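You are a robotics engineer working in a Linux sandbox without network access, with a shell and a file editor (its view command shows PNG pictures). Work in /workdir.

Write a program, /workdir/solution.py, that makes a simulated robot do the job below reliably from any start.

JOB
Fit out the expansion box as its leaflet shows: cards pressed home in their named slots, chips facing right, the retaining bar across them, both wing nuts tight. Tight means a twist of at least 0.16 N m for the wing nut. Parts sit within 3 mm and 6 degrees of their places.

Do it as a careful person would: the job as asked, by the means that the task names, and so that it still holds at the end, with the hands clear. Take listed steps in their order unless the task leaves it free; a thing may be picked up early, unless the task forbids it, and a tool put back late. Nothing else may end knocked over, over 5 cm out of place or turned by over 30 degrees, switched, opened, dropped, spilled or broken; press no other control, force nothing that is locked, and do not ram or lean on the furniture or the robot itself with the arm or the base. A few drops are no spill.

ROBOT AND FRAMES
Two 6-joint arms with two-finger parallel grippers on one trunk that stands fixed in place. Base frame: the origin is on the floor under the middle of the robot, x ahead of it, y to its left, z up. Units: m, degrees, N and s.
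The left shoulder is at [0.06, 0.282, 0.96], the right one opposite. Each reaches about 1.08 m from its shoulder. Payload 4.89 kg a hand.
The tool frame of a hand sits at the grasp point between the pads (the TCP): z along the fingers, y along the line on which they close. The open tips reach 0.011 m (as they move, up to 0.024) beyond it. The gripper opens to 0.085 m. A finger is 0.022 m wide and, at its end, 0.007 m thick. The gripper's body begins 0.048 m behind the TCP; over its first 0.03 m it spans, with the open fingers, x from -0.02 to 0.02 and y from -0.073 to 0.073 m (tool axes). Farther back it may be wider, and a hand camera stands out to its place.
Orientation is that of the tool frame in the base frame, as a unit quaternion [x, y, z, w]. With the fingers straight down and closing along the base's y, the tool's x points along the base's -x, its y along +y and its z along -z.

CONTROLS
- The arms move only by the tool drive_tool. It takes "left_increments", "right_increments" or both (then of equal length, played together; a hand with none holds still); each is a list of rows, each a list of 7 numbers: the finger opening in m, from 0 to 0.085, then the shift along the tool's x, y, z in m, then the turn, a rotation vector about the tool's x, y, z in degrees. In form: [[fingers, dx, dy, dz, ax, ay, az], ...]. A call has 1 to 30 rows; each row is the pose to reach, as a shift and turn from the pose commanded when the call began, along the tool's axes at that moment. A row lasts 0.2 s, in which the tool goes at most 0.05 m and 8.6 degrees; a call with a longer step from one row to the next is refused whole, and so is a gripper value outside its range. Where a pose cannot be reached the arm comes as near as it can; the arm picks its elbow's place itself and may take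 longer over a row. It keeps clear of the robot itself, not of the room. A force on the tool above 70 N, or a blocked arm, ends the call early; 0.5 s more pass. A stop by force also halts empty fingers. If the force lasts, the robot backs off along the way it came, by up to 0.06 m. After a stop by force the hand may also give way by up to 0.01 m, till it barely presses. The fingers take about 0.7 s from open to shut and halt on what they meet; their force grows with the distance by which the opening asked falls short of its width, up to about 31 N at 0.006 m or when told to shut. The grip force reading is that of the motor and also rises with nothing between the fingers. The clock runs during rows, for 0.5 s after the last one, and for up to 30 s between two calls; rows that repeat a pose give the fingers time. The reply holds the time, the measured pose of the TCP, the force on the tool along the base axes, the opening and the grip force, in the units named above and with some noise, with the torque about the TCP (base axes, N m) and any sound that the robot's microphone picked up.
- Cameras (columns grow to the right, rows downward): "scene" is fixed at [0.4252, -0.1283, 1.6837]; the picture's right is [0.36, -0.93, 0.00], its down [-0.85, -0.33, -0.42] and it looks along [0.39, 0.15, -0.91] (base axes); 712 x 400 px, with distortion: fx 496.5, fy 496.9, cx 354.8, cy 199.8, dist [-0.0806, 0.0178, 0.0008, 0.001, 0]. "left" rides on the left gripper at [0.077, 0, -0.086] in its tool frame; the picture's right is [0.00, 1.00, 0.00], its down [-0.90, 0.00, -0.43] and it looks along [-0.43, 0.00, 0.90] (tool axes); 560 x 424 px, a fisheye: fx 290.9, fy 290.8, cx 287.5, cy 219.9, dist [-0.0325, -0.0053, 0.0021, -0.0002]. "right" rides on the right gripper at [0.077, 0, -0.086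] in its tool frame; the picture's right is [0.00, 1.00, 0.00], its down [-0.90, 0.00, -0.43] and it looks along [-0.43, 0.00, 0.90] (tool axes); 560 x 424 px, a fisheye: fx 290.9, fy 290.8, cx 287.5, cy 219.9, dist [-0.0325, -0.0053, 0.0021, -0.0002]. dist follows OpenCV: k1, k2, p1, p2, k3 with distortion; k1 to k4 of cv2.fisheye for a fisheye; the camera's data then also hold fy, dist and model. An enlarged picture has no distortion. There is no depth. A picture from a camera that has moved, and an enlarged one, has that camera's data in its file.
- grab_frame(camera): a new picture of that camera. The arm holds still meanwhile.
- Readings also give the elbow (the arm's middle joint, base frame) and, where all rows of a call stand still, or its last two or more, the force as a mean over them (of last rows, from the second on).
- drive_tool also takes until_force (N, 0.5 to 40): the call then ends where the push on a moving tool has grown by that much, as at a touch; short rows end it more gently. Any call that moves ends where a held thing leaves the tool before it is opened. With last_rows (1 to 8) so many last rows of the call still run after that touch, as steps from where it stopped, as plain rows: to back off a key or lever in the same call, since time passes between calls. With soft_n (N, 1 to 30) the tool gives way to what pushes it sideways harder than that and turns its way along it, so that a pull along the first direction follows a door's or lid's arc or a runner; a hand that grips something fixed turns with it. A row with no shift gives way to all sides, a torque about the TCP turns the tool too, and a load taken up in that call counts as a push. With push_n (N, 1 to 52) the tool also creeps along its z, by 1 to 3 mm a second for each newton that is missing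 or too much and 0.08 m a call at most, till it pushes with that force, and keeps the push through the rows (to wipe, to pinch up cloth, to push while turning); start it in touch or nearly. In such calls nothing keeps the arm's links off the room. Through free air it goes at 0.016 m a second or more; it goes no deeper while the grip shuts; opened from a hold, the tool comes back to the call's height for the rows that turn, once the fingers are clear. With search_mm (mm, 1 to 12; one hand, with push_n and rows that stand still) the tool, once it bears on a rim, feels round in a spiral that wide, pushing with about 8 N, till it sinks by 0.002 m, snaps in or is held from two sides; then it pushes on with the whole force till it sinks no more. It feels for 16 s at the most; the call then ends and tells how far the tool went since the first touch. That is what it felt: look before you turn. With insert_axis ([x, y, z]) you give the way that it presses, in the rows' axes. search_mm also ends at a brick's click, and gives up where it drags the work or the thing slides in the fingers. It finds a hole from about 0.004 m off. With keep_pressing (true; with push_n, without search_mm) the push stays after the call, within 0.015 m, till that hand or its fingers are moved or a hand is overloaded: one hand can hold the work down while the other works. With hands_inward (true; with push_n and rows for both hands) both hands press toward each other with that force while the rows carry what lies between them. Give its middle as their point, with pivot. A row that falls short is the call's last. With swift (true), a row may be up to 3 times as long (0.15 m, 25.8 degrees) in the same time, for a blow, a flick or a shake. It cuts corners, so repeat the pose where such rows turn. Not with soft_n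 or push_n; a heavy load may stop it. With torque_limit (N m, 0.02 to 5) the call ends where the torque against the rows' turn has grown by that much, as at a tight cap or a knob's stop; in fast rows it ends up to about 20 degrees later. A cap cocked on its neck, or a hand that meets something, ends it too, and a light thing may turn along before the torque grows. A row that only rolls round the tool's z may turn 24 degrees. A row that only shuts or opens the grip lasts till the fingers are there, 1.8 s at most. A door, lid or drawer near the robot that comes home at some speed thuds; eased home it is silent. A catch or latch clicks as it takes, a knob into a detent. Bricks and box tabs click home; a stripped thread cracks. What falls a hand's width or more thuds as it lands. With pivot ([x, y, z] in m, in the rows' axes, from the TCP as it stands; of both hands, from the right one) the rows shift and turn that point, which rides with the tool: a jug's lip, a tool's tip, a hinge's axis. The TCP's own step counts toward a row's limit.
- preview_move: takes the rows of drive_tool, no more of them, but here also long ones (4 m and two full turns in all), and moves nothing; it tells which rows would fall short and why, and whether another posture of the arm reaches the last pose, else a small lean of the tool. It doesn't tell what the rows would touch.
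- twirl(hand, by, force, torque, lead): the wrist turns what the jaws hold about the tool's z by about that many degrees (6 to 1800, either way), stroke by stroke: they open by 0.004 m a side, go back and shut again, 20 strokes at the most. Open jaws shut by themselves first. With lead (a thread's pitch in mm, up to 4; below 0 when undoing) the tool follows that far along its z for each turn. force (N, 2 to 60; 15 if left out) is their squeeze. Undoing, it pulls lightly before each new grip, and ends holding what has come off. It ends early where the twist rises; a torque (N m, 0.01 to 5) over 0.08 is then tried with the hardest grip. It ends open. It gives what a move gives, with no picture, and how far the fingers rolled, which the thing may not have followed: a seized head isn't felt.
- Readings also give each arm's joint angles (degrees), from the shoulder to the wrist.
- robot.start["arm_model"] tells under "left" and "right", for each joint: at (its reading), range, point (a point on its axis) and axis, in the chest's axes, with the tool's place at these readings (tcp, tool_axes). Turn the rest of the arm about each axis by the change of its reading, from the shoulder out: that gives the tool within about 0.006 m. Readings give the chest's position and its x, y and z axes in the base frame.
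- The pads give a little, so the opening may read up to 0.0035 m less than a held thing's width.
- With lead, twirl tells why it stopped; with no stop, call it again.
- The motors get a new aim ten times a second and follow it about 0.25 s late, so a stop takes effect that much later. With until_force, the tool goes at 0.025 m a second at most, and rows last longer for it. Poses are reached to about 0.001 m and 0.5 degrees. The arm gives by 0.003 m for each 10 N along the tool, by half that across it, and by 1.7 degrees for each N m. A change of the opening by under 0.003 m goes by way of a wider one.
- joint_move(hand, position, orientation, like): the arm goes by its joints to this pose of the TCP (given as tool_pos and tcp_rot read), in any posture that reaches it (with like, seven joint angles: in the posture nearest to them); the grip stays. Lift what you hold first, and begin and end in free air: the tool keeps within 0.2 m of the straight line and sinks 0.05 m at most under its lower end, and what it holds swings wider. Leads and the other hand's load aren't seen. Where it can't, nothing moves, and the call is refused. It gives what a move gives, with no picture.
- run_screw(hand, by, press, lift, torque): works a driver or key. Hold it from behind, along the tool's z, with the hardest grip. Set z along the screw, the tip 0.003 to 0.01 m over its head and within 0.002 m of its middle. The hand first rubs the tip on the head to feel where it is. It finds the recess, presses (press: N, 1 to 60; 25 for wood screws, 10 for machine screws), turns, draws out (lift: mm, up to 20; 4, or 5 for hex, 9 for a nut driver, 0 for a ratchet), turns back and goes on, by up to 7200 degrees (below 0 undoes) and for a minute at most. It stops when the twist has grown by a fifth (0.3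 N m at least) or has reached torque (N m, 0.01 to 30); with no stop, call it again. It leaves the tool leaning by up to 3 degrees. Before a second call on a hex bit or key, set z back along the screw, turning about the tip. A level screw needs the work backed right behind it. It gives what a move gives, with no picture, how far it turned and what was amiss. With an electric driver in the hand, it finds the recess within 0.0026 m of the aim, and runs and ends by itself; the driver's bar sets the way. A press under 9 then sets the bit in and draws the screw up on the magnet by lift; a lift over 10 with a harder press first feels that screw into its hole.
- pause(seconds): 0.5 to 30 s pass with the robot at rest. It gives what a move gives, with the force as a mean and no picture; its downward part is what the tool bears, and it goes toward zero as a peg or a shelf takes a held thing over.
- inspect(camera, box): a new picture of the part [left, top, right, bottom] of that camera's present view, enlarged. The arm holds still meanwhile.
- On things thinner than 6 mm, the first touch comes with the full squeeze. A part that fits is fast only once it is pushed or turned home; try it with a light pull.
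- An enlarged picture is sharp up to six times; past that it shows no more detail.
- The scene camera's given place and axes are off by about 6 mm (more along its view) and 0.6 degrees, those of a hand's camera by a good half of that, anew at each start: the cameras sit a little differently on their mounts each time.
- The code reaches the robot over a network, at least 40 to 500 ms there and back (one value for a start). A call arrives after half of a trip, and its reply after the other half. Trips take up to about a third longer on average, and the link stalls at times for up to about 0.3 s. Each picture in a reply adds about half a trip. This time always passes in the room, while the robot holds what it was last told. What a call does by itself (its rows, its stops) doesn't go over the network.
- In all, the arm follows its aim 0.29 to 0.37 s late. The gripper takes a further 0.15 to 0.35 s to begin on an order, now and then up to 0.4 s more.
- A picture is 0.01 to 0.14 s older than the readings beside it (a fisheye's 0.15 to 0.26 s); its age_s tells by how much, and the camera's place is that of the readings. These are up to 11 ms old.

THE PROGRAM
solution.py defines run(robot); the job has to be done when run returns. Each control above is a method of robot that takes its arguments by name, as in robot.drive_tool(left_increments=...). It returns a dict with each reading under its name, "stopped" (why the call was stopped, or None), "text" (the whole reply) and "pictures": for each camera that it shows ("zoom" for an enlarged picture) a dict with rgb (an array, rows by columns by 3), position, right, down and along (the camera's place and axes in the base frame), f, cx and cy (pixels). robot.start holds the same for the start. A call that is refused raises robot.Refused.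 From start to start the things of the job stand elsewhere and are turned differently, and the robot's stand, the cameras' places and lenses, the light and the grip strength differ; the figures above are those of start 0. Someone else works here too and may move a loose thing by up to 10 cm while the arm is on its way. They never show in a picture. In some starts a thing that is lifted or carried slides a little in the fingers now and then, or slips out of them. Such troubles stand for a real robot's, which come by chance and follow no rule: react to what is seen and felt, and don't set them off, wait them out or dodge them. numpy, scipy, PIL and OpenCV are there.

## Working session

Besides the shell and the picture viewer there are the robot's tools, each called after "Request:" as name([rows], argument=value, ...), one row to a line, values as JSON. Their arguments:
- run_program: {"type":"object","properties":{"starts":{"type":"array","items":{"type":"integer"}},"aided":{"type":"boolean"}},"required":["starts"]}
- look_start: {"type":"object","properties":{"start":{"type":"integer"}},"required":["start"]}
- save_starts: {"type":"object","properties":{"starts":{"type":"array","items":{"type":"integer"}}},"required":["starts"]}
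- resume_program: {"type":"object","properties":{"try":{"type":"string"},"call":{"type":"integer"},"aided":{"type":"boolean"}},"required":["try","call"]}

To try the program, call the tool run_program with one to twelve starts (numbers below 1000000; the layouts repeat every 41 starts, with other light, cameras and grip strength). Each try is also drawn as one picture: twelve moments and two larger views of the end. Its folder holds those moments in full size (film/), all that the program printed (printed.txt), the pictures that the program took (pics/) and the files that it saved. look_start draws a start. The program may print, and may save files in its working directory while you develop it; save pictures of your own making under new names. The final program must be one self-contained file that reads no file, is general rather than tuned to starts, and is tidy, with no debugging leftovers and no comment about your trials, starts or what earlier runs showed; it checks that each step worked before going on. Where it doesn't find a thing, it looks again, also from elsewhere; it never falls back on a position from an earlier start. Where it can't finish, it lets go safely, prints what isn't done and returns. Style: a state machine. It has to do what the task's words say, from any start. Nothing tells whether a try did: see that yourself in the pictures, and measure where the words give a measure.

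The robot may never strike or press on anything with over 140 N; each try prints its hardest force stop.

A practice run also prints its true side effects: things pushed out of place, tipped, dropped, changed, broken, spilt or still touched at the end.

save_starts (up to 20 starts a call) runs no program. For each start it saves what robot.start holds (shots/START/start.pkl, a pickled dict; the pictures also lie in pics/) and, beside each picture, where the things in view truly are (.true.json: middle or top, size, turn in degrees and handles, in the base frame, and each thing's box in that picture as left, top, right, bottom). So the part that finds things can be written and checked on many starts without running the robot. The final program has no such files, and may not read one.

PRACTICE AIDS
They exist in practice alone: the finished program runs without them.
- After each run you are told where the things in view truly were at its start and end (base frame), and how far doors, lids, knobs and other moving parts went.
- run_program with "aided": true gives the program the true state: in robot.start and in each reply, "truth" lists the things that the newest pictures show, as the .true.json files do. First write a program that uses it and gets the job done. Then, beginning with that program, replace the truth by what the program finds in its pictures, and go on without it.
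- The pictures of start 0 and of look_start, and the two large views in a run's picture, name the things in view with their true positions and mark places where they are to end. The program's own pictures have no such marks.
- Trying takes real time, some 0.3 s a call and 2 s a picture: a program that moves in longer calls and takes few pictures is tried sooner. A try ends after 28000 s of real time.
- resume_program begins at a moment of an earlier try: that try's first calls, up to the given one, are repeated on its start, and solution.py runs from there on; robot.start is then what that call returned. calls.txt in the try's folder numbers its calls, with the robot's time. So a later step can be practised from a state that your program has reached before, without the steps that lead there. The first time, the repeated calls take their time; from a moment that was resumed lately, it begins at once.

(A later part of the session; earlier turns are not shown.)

View /workdir/view/a.png

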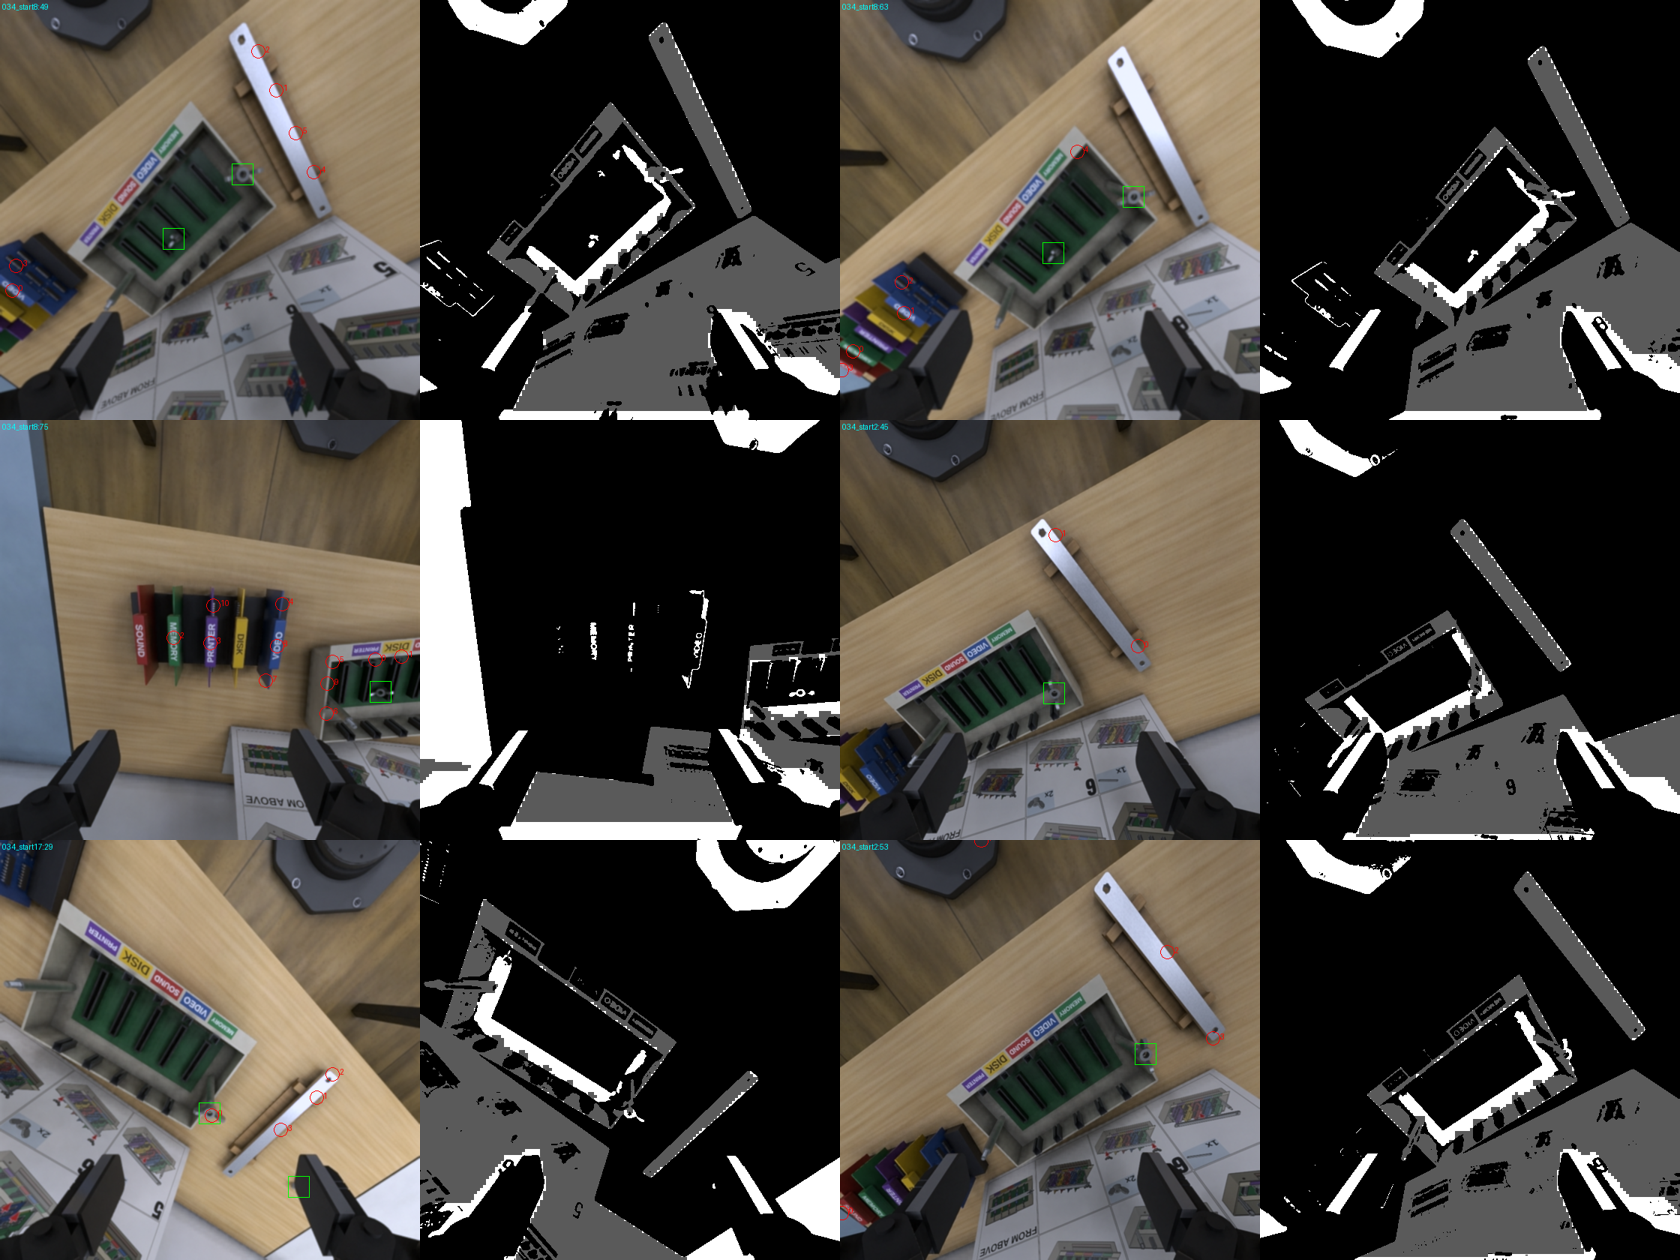

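```bash
cd /workdir/dev; ls; wc -l src/*; cat build.sh; cat src/a_head.py src/b_robot.py src/c_parts.py
```

```text
build.sh
cal.pkl
cal0.pkl
cal1.pkl
chips.pkl
e1.py
e10.py
e11.py
e12.py
e13.py
e14.py
e2.py
e3.py
e4.py
e5.py
e6.py
e7.py
e8.py
e9.py
ed.py
g1.py
g2.py
g3.py
g4.py
g5.py
g6.py
g7.py
g8.py
gal.py
geo.py
lay.py
o1.txt
o2.txt
off.py
old
r1.py
real.py
show.py
show2.py
shp.py
src
sv.py
t1.py
t10.py
t11.py
t12.py
t13.py
t14.py
t15.py
t16.py
t17.py
t18.py
t19.py
t2.py
t20.py
t3.py
t4.py
t5.py
t6.py
t7.py
t8.py
t9.py
t_ik.py
t_plan.py
t_plan2.py
v1.py
v10.py
v11.py
v12.py
v13.py
v14.py
v15.py
v2.py
v3.py
v4.py
v5.py
v6.py
v7.py
v8.py
v9.py
x_lib.py
z_dev.py
   172 src/a_head.py
    73 src/b_robot.py
   248 src/c_parts.py
   143 src/d_arm.py
   262 src/e_vision.py
   149 src/f_find.py
   114 src/f_loose.py
   115 src/g_moves.py
   230 src/h_looks.py
   183 src/i_plans.py
   365 src/j_job.py
  2054 total
#!/bin/bash
# build.sh            -> the final file;  build.sh dev ['extra line'] -> with the logging tail
cd /workdir/dev/src
if [ -n "$1" ]; then cat [a-p]_*.py ../z_dev.py > /workdir/solution.py; echo "$2" >> /workdir/solution.py; else cat [a-p]_*.py > /workdir/solution.py; fi
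python3 -m py_compile /workdir/solution.py && wc -l /workdir/solution.py
"""Fits out the expansion box: five cards, the retaining bar, two wing nuts.

Poses are 4 x 4 matrices, in the base frame unless named otherwise; units are m, degrees and N.
A solid is a pair of corners (low, high) of a block in its owner's frame.
"""
import itertools
from dataclasses import dataclass, field, replace
from functools import cache, cached_property

import cv2
import numpy as np
from numpy.linalg import inv, norm
from scipy.spatial.transform import Rotation

UP = np.array([0.0, 0.0, 1.0])
NO_POINTS = np.zeros((0, 3))


# ---------------------------------------------------------------------------------------- poses

def pose(position=(0, 0, 0), turn=(0, 0, 0)):
    """A pose from a position and a rotation vector."""
    result = np.eye(4)
    result[:3, :3] = cv2.Rodrigues(np.radians(np.array(turn, float)))[0]
    result[:3, 3] = position
    return result


def level(position, yaw):
    return pose(position, UP * yaw)


def put(frame, points):
    """Points given in a frame, as that frame's parent sees them."""
    return np.asarray(points, float) @ frame[:3, :3].T + frame[:3, 3]


def shifted(frame, shift):
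    return pose(shift) @ frame


def turned(frame, point, turn):
    """A pose turned about a point of the base frame."""
    return pose(point, turn) @ pose(-np.asarray(point)) @ frame


def turn_of(frame):
    return Rotation.from_matrix(frame[:3, :3]).as_rotvec(degrees=True)


def tilt(frame):
    """How far a pose's z is from straight up."""
    return np.degrees(np.arccos(np.clip(frame[2, 2], -1, 1)))


def heading(vector):
    return np.degrees(np.arctan2(vector[1], vector[0]))


def direction(yaw):
    return np.array([np.cos(np.radians(yaw)), np.sin(np.radians(yaw)), 0.0])


def between(first, last, share):
    """The pose so far along the straight way from one pose to another."""
    result = first @ pose(turn=share * turn_of(inv(first) @ last))
    result[:3, 3] += share * (last[:3, 3] - first[:3, 3])
    return result


def tool_pose(point, yaw, lean=0.0, depth=0.0):
    """The tool with its fingers down and its camera facing along yaw. A lean tips the fingers
    that way too. The point lies on the tool's axis, depth beyond the TCP."""
    return level(point, yaw) @ pose(turn=(0, 180 - lean, 0)) @ pose((0, 0, -depth))


# --------------------------------------------------------------------------------------- solids

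def block(x, y, z):
    """A solid from three spans; a single number stands for a span of that much each way."""
    return np.array([(-s, s) if np.isscalar(s) else sorted(s) for s in (x, y, z)], float).T


def corners(solids):
    return np.array([c for solid in solids for c in itertools.product(*solid.T)])


def shell(solids, spacing=0.008):
    """Points spread over the faces of solids."""
    points = []
    for low, high in solids:
        steps = [np.linspace(a, b, int((b - a) / spacing) + 2) for a, b in zip(low, high)]
        grid = np.stack(np.meshgrid(*steps), -1).reshape(-1, 3)
        points.append(grid[((grid == low) | (grid == high)).any(1)])
    return np.concatenate(points)


def distance(points, solids, most):
    """The least distance from points to solids, up to a most; below 0 where one lies inside."""
    points = np.ascontiguousarray(points.T)
    for low, high in solids:
        out = np.maximum(low[:, None] - points, points - high[:, None])
        out = out[:, out.max(0) < most]
        most = (norm(np.maximum(out, 0), axis=0) + np.minimum(out.max(0), 0)).min(initial=most)
    return most


def entry(eye, rays, solids):
    """How many times its length each ray must be drawn out from the eye to meet a solid."""
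    solids = np.asarray(solids)
    a, b = ((solids[:, k] - eye) / (rays[:, None] + 1e-12) for k in (0, 1))
    enter, leave = np.minimum(a, b).max(2), np.maximum(a, b).min(2)
    return np.where((enter < leave) & (enter > 0), enter, np.inf).min(1)


def hidden(eye, points, solids):
    """Which points have a solid between them and the eye."""
    return entry(eye, points - eye, solids) < 1 - 0.0015 / norm(points - eye, axis=1)


def filling(solids, spacing):
    """Grains that fill solids. A grain is two vectors: its place and its areas as seen along x, y and z."""
    grains = []
    for low, high in solids:
        size = high - low
        cells = list(itertools.product(*[(np.arange(count) + 0.5) / count for count in np.ceil(size / spacing)]))
        grains += [(low + size * cell, size.prod() / size / len(cells)) for cell in cells]
    return np.array(grains)


def rectangle(x, y):
    (x0, y0, _), (x1, y1, _) = block(x, y, 0)
    return [(x0, y0), (x1, y0), (x1, y1), (x0, y1)]


def circle(radius, x=0.0, count=16):
    """A counter-clockwise outline whose sides touch a circle."""
    reach = radius / np.cos(np.pi / count)
    return [(reach * direction(yaw))[:2] + (x, 0) for yaw in np.arange(count) * 360 / count]


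def prism(outline, top, bottom=None, spacing=0.004, frame=np.eye(4)):
    """Edge samples of an outline (counter-clockwise; clockwise for a hole) drawn out along z.
    A sample is four vectors: its place, its direction and the normals of the two faces that meet there."""
    def line(first, last, *faces):
        count = max(1, round(norm(last - first) / spacing))
        return [(first + (last - first) * (k + 0.5) / count, (last - first) / norm(last - first), *faces)
                for k in range(count)]

    points = np.c_[outline, np.zeros(len(outline))]
    sides = np.cross(np.roll(points, -1, 0) - points, UP)
    sides /= norm(sides, axis=1, keepdims=True)
    samples = []
    for first, last, side, earlier in zip(points, np.roll(points, -1, 0), sides, np.roll(sides, 1, 0)):
        samples += line(first + top * UP, last + top * UP, UP, UP if bottom is None else side)
        if bottom is not None:
            samples += line(first + bottom * UP, last + bottom * UP, -UP, side)
            if top - bottom > spacing and side @ earlier < 0.5:
                samples += line(first + bottom * UP, first + top * UP, side, earlier)
    samples = np.array(samples) @ frame[:3, :3].T
    samples[:, 0] += frame[:3, 3]
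    return samples


def stressed(edges, axis, weight):
    """Edge samples in which those that run along an axis count so many times."""
    return np.repeat(edges, np.where(np.abs(edges[:, 1, axis]) > 0.9, weight, 1), axis=0)


def patch(colour, xs, ys, z):
    """Spots of a colour on a grid. A spot is two vectors: its place and its colour."""
    return np.array([((x, y, z), colour) for x in xs for y in ys], float)


# ------------------------------------------------------------------------------------ the robot

SIDES = {"left": 1, "right": -1}
SHOULDER = np.array([0.06, -0.42, 0.96])     # on the right arm's first axis; the left mirrors it
UPPER_ARM, FOREARM = 0.425, 0.392
WRIST_ASIDE, WRIST_AHEAD, WRIST_TO_TCP = 0.134, 0.1, 0.242
LINK_RADIUS = 0.055
ROLL_RANGE = 172.0
CAMERA_MOUNT = pose((0.077, 0, -0.087), (0, -25.5, 0)) @ pose(turn=(0, 0, 90))
WIDE_OPEN = 0.085


@dataclass
class Posture:
    slack: float            # reach left over; below 0 the pose is out of reach
    folded: bool            # the elbow is bent too far, or leans back toward the trunk
    locked: bool            # the wrist is nearly straight
    swing: float            # heading of the arm's plane
    roll: float             # the last joint, counted about the tool's z
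    links: np.ndarray       # points along the wrist and the forearm


def posture(side, tool):
    """How an arm stands for a pose of its tool, elbow up."""
    mirror = np.array([1.0, -side, 1.0])
    x, z = tool[:3, 0] * mirror, tool[:3, 2] * mirror
    wrist = tool[:3, 3] * mirror - WRIST_TO_TCP * z - SHOULDER
    radius = max(norm(wrist[:2]), WRIST_ASIDE)
    swing = heading(wrist) - np.degrees(np.arcsin(WRIST_ASIDE / radius))
    ahead, aside = direction(swing), direction(swing + 90)
    link = np.cross(z, aside)
    straightness = norm(link)
    link /= straightness
    bend = wrist - WRIST_AHEAD * link
    end = bend - WRIST_ASIDE * aside
    span = norm(end)
    lift = np.arctan2(end[2], end @ ahead) + np.arccos(np.clip(
        (span ** 2 + UPPER_ARM ** 2 - FOREARM ** 2) / (2 * span * UPPER_ARM), -1, 1))
    elbow = UPPER_ARM * (np.cos(lift) * ahead + np.sin(lift) * UP)
    links = np.vstack([np.linspace(wrist + 0.06 * z, wrist, 2), np.linspace(wrist, bend, 3)[1:],
                       np.linspace(bend, end, 3)[1:], np.linspace(end, elbow, 7)[1:]])
    roll = np.degrees(np.arctan2(np.cross(x, link) @ z, -x @ link))
    return Posture(UPPER_ARM + FOREARM - span, span < 0.25 or lift > np.radians(122), straightness < 0.4,
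                   -side * swing, -side * roll, (links + SHOULDER) * mirror)


def tip_depth(opening):
    """How far the finger tips reach beyond the TCP."""
    return np.interp(opening, (0.025, 0.04, 0.055, 0.07, 0.085), (0.024, 0.0232, 0.021, 0.017, 0.011))


def hand_solids(opening):
    return hand_shape(round(opening, 3))[0]


def hand_points(opening):
    return hand_shape(round(opening, 3))[1]


@cache
def hand_shape(opening):
    """The solids of a hand and points all over them, in the tool's frame."""
    half, tip, knuckles = opening / 2, tip_depth(opening), min(0.065 + 0.11 * opening, 0.073)
    solids = [block(0.039, 0.039, (-0.16, -0.075)), block(0.02, 0.045, (-0.08, -0.048)),
              block(0.0145, knuckles, (-0.09, -0.048)),
              block((0.03, 0.1), 0.024, (-0.118, -0.082)), block((-0.052, 0), 0.03, (-0.125, -0.083))]
    links = ((0.011, 0.007, 0), (0.0115, 0.0135, 0.005), (0.0195, 0.017, 0.04), (0.0145, 0.035, 0.044),
             (0.0145, 0.046, 0.06))       # half the width, the thickness, and how far behind the tip it begins
    solids += [block(width, (sign * half, sign * min(half + thickness, 0.075)), (-0.05, tip - back))
               for sign in (1, -1) for width, thickness, back in links]
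    return np.array(solids), np.unique(shell(solids, 0.012), axis=0)


# ------------------------------------------------------------------------------------ the parts
# Box: origin on the table under the tub's middle, slots along x, labels on the -y side.
# Card: origin on top of the handle, chips toward +x. Bar: origin on its top, length along x.
# Nut: origin under the hub, wings along x.

TABLE_HEIGHT = 0.74          # a first guess; it is measured on the box
# Colours are shares of red, green and blue, less a third each, with the box's cream as white.
COLOURS = {"memory": (-0.115, 0.125, -0.01), "video": (-0.145, -0.04, 0.185), "sound": (0.24, -0.12, -0.12),
           "disk": (0.15, 0.065, -0.215), "printer": (-0.03, -0.13, 0.16)}    # in the order of slots and steps
GREEN, STEEL, WOOD = COLOURS["memory"], (-0.022, -0.002, 0.024), (0.07, 0.007, -0.077)
SLOT_X = {name: 0.036 * (index - 2) for index, name in enumerate(COLOURS)}
POST_X = (-0.104, 0.104)
MAIN_BOARD, RIM, GUIDE_TOP, STUD_TOP = 0.0117, 0.062, 0.066, 0.119
LABEL_Y = (-0.07854, -0.06466)
CARD_HOME, CARD_IN_HOLDER, CARD_HEIGHT, BOARD_HEIGHT = 0.104, 0.091, 0.086, 0.077
BAR_HOME, BAR_ON_REST, BAR_THICKNESS = 0.113, 0.023, 0.008
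HUB_HEIGHT, HUB_WIDTH, WING_HEIGHT, WING_SPAN = 0.009, 0.013, 0.017, 0.033

BOX_SOLIDS = np.array(
    [block(0.115, (-0.08, -0.06), (0, RIM)), block(0.115, (0.06, 0.0628), (0, RIM))]
    + [block((s * 0.112, s * 0.115), 0.06, (0, RIM)) for s in (1, -1)]
    + [block((x - r, x + r), r, (0, top)) for x in POST_X
       for r, top in ((0.0055, 0.103), (0.003, STUD_TOP))]
    + [block((x - 0.005, x + 0.005), (s * 0.051, s * 0.06), (0, GUIDE_TOP))
       for x in SLOT_X.values() for s in (1, -1)])
TUB_SOLIDS = np.array([block(0.112, 0.06, (0, MAIN_BOARD))]
                      + [block((x - 0.005, x + 0.005), (-0.042, 0.022), (0, 0.025)) for x in SLOT_X.values()])
CARD_SOLIDS = np.array([block(0.006, 0.027, (-0.016, 0)), block(0.0008, 0.055, (-BOARD_HEIGHT, -0.008)),
                        block(0.0008, (-0.038, 0.018), (-CARD_HEIGHT, -BOARD_HEIGHT))])
BAR_SOLIDS = np.array([block(0.114, 0.01, (-BAR_THICKNESS, 0))])
NUT_SOLIDS = np.array([block(0.0045, 0.0045, (0, HUB_HEIGHT))]
                      + [block((s * 0.009, s * 0.015), 0.0015, (0.006, 0.015)) for s in (1, -1)])
HOLDER_SOLIDS = np.array([block(0.03, 0.045, (-CARD_IN_HOLDER, -0.067))])    # the stretch around one card
REST_SOLIDS = np.array([block(0.08, 0.025, (-BAR_ON_REST, -0.018))]
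                       + [block((s * 0.062, s * 0.078), 0.025, (-0.018, -BAR_THICKNESS)) for s in (1, -1)])


@dataclass(eq=False)
class Model:
    """What a camera is to see of a thing."""
    solids: np.ndarray
    edges: np.ndarray
    spots: np.ndarray
    trust: float            # the share of its edges that a true fit bears out


NO_SPOTS = np.zeros((0, 2, 3))
BOX = Model(
    BOX_SOLIDS,
    np.concatenate([prism(rectangle((x - 0.01644, x + 0.01644), LABEL_Y), RIM) for x in SLOT_X.values()]
                   + [stressed(prism(outline, z, spacing=0.006), 1, 2) for outline, z in (
                       (rectangle(0.1149, (-0.08, 0.0628)), RIM), (rectangle(0.112, 0.06), RIM),
                       (rectangle(0.0921, 0.0361), MAIN_BOARD))]),
    np.concatenate([patch(0.7 * np.array(COLOURS[name]), x + np.linspace(-0.013, 0.013, 3), (-0.076, -0.067), RIM)
                    for name, x in SLOT_X.items()]
                   + [patch(GREEN, (-0.054, -0.018, 0.018, 0.054), (-0.015, 0.015), MAIN_BOARD)]),
    0.45)

CARD_EDGES = stressed(np.concatenate([prism(rectangle(0.0058, 0.0267), -0.0003, -0.0155),
                                      prism(rectangle(0.0008, 0.0551), -0.008, -BOARD_HEIGHT)]), 0, 5)
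BAR_MODEL = Model(
    BAR_SOLIDS,
    np.concatenate([stressed(prism(rectangle(0.114, 0.01), 0, -0.0077, 0.005), 1, 2)]
                   + [prism(circle(0.00385, x)[::-1], 0) for x in POST_X]),
    patch(STEEL, np.linspace(-0.094, 0.094, 9), (-0.006, 0.006), 0), 0.74)
WING = [(0.0063, 0.0018), (0.012, 0.004), (0.0165, 0.01), (0.0165, 0.015), (0.014, 0.017), (0.01, 0.016),
        (0.0053, 0.0087)]
NUT_MODEL = Model(
    NUT_SOLIDS,
    np.concatenate([prism(circle(0.00575), HUB_HEIGHT), prism(circle(0.00306), HUB_HEIGHT), prism(circle(0.007), 0)]
                   + [prism(WING, 0.0016, -0.0016, 0.0015, level((0, 0, 0), yaw) @ pose(turn=(90, 0, 0))) for yaw in (0, 180)]),
    NO_SPOTS, 0.65)


# Models for a part that may show any of its sides.
UPSIDE_DOWN = pose(turn=(0, 180, 0))
CARD_OUTLINE = [(-0.0551, -0.008), (-0.0551, -BOARD_HEIGHT), (-0.038, -BOARD_HEIGHT), (-0.038, -CARD_HEIGHT),
                (0.018, -CARD_HEIGHT), (0.018, -BOARD_HEIGHT), (0.0551, -BOARD_HEIGHT), (0.0551, -0.008)]
LOOSE_CARD = Model(
    CARD_SOLIDS,
    np.concatenate([prism(rectangle(0.0058, 0.0267), -0.0003, -0.0155, 0.002),
                    prism(CARD_OUTLINE, 0.0008, -0.0008, frame=level((0, 0, 0), 90) @ pose(turn=(90, 0, 0)))]),
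    NO_SPOTS, 0.6)
LOOSE_BAR = Model(
    BAR_SOLIDS,
    np.concatenate([BAR_MODEL.edges] + [prism(circle(0.00385, x)[::-1], 0.0077, frame=UPSIDE_DOWN) for x in POST_X]),
    NO_SPOTS, 0.56)
BAR_ENDS = replace(LOOSE_BAR, edges=LOOSE_BAR.edges[np.abs(LOOSE_BAR.edges[:, 1, 0]) < 0.99])
LOOSE_NUT = Model(
    NUT_SOLIDS,
    np.concatenate([NUT_MODEL.edges] + [prism(circle(radius), 0, frame=UPSIDE_DOWN) for radius in (0.007, 0.00306)]),
    NO_SPOTS, 0.65)


def card_model(colour):
    return Model(CARD_SOLIDS, CARD_EDGES, np.concatenate(
        [patch(colour, (-0.0045, 0.0045), np.linspace(-0.024, 0.024, 7), 0),
         patch(colour, (0,), (-0.05, -0.04, 0.04, 0.05), -0.008)]), 0.66)


@dataclass(eq=False)
class Grasp:
    tool: np.ndarray        # the tool's pose in the part's frame
    width: float            # of the part between the pads
    opening: float          # of the fingers as they come and go
    cost: float
    firm: bool = False      # it serves to set the part in, not just to take it up or to pass it on


def firm_grasps(point, yaw, most_lean, width, room, cost, sink=0.0, corner=0.0):
    """Grasps from above, leaning either way and with the camera on either side. The finger tips pass
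    the point by sink; where they lean, it lies by corner below their middle."""
    tools = [tool_pose(point, yaw, lean, tip_depth(width) - sink) @ pose((-corner * min(lean / 15, 1), 0, 0))
             for lean in range(0, most_lean + 1, 5)]
    return [Grasp(level((0, 0, 0), side) @ tool @ level((0, 0, 0), roll), width, width + room, cost, True)
            for tool in tools for side in (0, 180) for roll in (0, 180)]


def pinches(shape, face, width, room, cost):
    """Grasps from all round of two opposite faces, given as the flat solid midway between them.
    The more of them the pads cover, and the nearer to the part's middle, the less a grasp costs."""
    size = np.ptp(face, axis=0)
    frame = pose(face.mean(0), ((0, 0, 90), (0, 0, 0), (90, 0, 0))[size.argmin()])
    marks, body = shell([face], np.sort(size)[1] / 16), shell(shape.solids, 0.003)
    hand, whole = [*hand_solids(width + 0.003), *hand_solids(width + room)], np.sort(size)[1:].prod()
    found = []
    for turn in range(0, 360, 15):
        aim = frame @ pose(turn=(0, turn, 0))
        across, _, along = put(inv(aim), marks).T
        for offset in np.linspace(-1, 1, 7 if whole > 1e-4 else 3) * (across.max() + 0.0045):
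            under, least = np.abs(across - offset) < 0.01, min(4e-5, 0.4 * whole)
            for tip in along[under].min() + np.array([0.003, 0.0042, 0.006, 0.009, 0.014, 0.022, 0.032]):
                tool, covered = aim @ pose((offset, 0, tip - tip_depth(width))), under & (along < tip - 0.0005)
                area = whole * covered.mean()
                if area > least and distance(put(inv(tool), body), hand, 0.001) > 0.0008:
                    lever = norm(marks[covered].mean(0) - shape.middle)
                    price = cost + 4 * lever + 0.7 * max(1 - area / min(whole, 4e-4), 0)
                    found += [Grasp(tool @ level((0, 0, 0), roll), width, width + room, price) for roll in (0, 180)]
                    least = 1.35 * area
    return found


CARD_GRASPS = [grasp for sink, cost in ((0.025, 0), (0.02, 0.1), (0.014, 0.3), (0.008, 0.6))
               for grasp in firm_grasps((0, 0, -0.008), 90, 30, 0.012, 0.01, cost, sink)]
BAR_GRASPS = [grasp for z, reach, cost in ((-0.013, 0.047, 0), (-0.006, 0.075, 0.7))
              for x in np.linspace(-reach, reach, 5)
              for grasp in firm_grasps((x, 0, z), 0, 30, 0.02, 0.016, cost + abs(x) * 5, 0, 0.008)]
NUT_GRASPS = [grasp for yaw, width, cost in ((90, WING_SPAN, 0), (0, HUB_WIDTH, 0.3), (20, HUB_WIDTH, 0.8),
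                                            (-20, HUB_WIDTH, 0.8))
              for grasp in firm_grasps((0, 0, 0.002), yaw, 40, width, 0.013, cost, 0, 0.008)]
# A face that may be pinched comes with the part's width there, the room for the fingers, and a cost.
CARD_FACES = [(block(0, 0.027, (-0.016, 0)), 0.012, 0.012, 0),
              (block(0, 0.055, (-BOARD_HEIGHT, -0.008)), 0.0045, 0.018, 0.1),
              (block(0, 0.055, (-BOARD_HEIGHT, -0.008)), 0.0045, 0.009, 0.6),
              (block(0.006, 0, (-0.016, 0)), 0.0534, 0.012, 0),
              (block(0.006, 0.027, (-0.008, -0.008)), 0.016, 0.012, 0.4)]
BAR_FACES = [(block(0.105, 0, (-BAR_THICKNESS, 0)), 0.02, 0.016, 0),
             (block(0.105, 0.01, (-0.004, -0.004)), BAR_THICKNESS, 0.016, 0)]
NUT_FACES = [(block(0, 0.0016, (0.01, 0.015)), WING_SPAN, 0.013, 0)]


@dataclass(eq=False)
class Shape:
    """What all parts of a kind share."""
    solids: np.ndarray
    loose: Model
    grasps: list            # with which it can be set in
    faces: list             # by which it can at least be taken up or passed on
    rest: float             # height of the origin over the table where the part is laid out
    stand: np.ndarray       # solids of what it is laid out on
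    lift: float             # how far it must rise there to be free
    entry: float            # how far over its place it first meets the box
    release: float          # how far over its place it is let go
    play: tuple             # how far it may shift and turn in the fingers
    turns: tuple            # the yaws in which it fits its place
    sweep: tuple = (0,)     # yaws that it passes through while it is set in

    @cached_property
    def points(self):
        return shell(self.solids, 0.015)

    @cached_property
    def middle(self):
        return corners(self.solids).min(0) / 2 + corners(self.solids).max(0) / 2

    @cached_property
    def half(self):
        return np.ptp(corners(self.solids), axis=0) / 2

    @cached_property
    def radius(self):
        return norm(corners(self.solids) - self.middle, axis=1).max()

    @cached_property
    def makeshifts(self):
        return sorted((grasp for face in self.faces for grasp in pinches(self, *face)), key=lambda grasp: grasp.cost)

    @cached_property
    def grains(self):
        return filling(self.solids, min(self.radius / 6, 0.0115))

    @cached_property
    def area(self):
        """The most that it shows of itself."""
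        return self.grains[:, 1].sum(0).max()


CARD = Shape(CARD_SOLIDS, LOOSE_CARD, CARD_GRASPS, CARD_FACES, CARD_IN_HOLDER, HOLDER_SOLIDS, lift=0.092,
             entry=GUIDE_TOP + BOARD_HEIGHT - CARD_HOME, release=0, play=(0.0015, 0.004, 0.016, 5, 1, 1), turns=(0,))
BAR = Shape(BAR_SOLIDS, LOOSE_BAR, BAR_GRASPS, BAR_FACES, BAR_ON_REST, REST_SOLIDS, lift=0.03,
            entry=STUD_TOP + BAR_THICKNESS - BAR_HOME, release=0.006, play=(0.004, 0.0015, 0.012, 1.5, 6, 1),
            turns=(0, 180))
NUT = Shape(NUT_SOLIDS, LOOSE_NUT, NUT_GRASPS, NUT_FACES, 0, (), lift=0.03,
            entry=STUD_TOP - BAR_HOME, release=STUD_TOP - BAR_HOME, play=(0.0015, 0.003, 0.01, 10, 3, 3),
            turns=tuple(range(0, 360, 15)), sweep=(0, -45, -90))


@dataclass(eq=False)
class Part:
    name: str
    shape: Shape
    seat: np.ndarray            # its place, in the box's frame
    model: Model
    colour: tuple
    origin: np.ndarray = None   # where it was first seen
    pose: np.ndarray = None     # where it is; None while that is not known
    lost: np.ndarray = None     # the point at which it went missing
    failed: list = field(default_factory=list)      # grasps that did not work
    misses: int = 0             # tries to set it in that did not work
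    seated: bool = False
    done: bool = False

    def cost(self, grasp):
        """A grasp counts for less with each one like it that did not work."""
        return grasp.cost + 0.5 * sum(norm(turn_of(inv(grasp.tool) @ failed.tool)) < 20 for failed in self.failed)

    def go_missing(self, place):
        self.pose, self.lost, self.seated = None, put(place, self.shape.middle), False


def parts_in_order():
    return ([Part(f"{name} card", CARD, pose((SLOT_X[name], 0, CARD_HOME)), card_model(colour), colour)
             for name, colour in COLOURS.items()]
            + [Part("retaining bar", BAR, pose((0, 0, BAR_HOME)), BAR_MODEL, STEEL)]
            + [Part(f"{side} wing nut", NUT, pose((x, 0, BAR_HOME)), NUT_MODEL, STEEL)
               for side, x in zip(("left", "right"), POST_X)])
```

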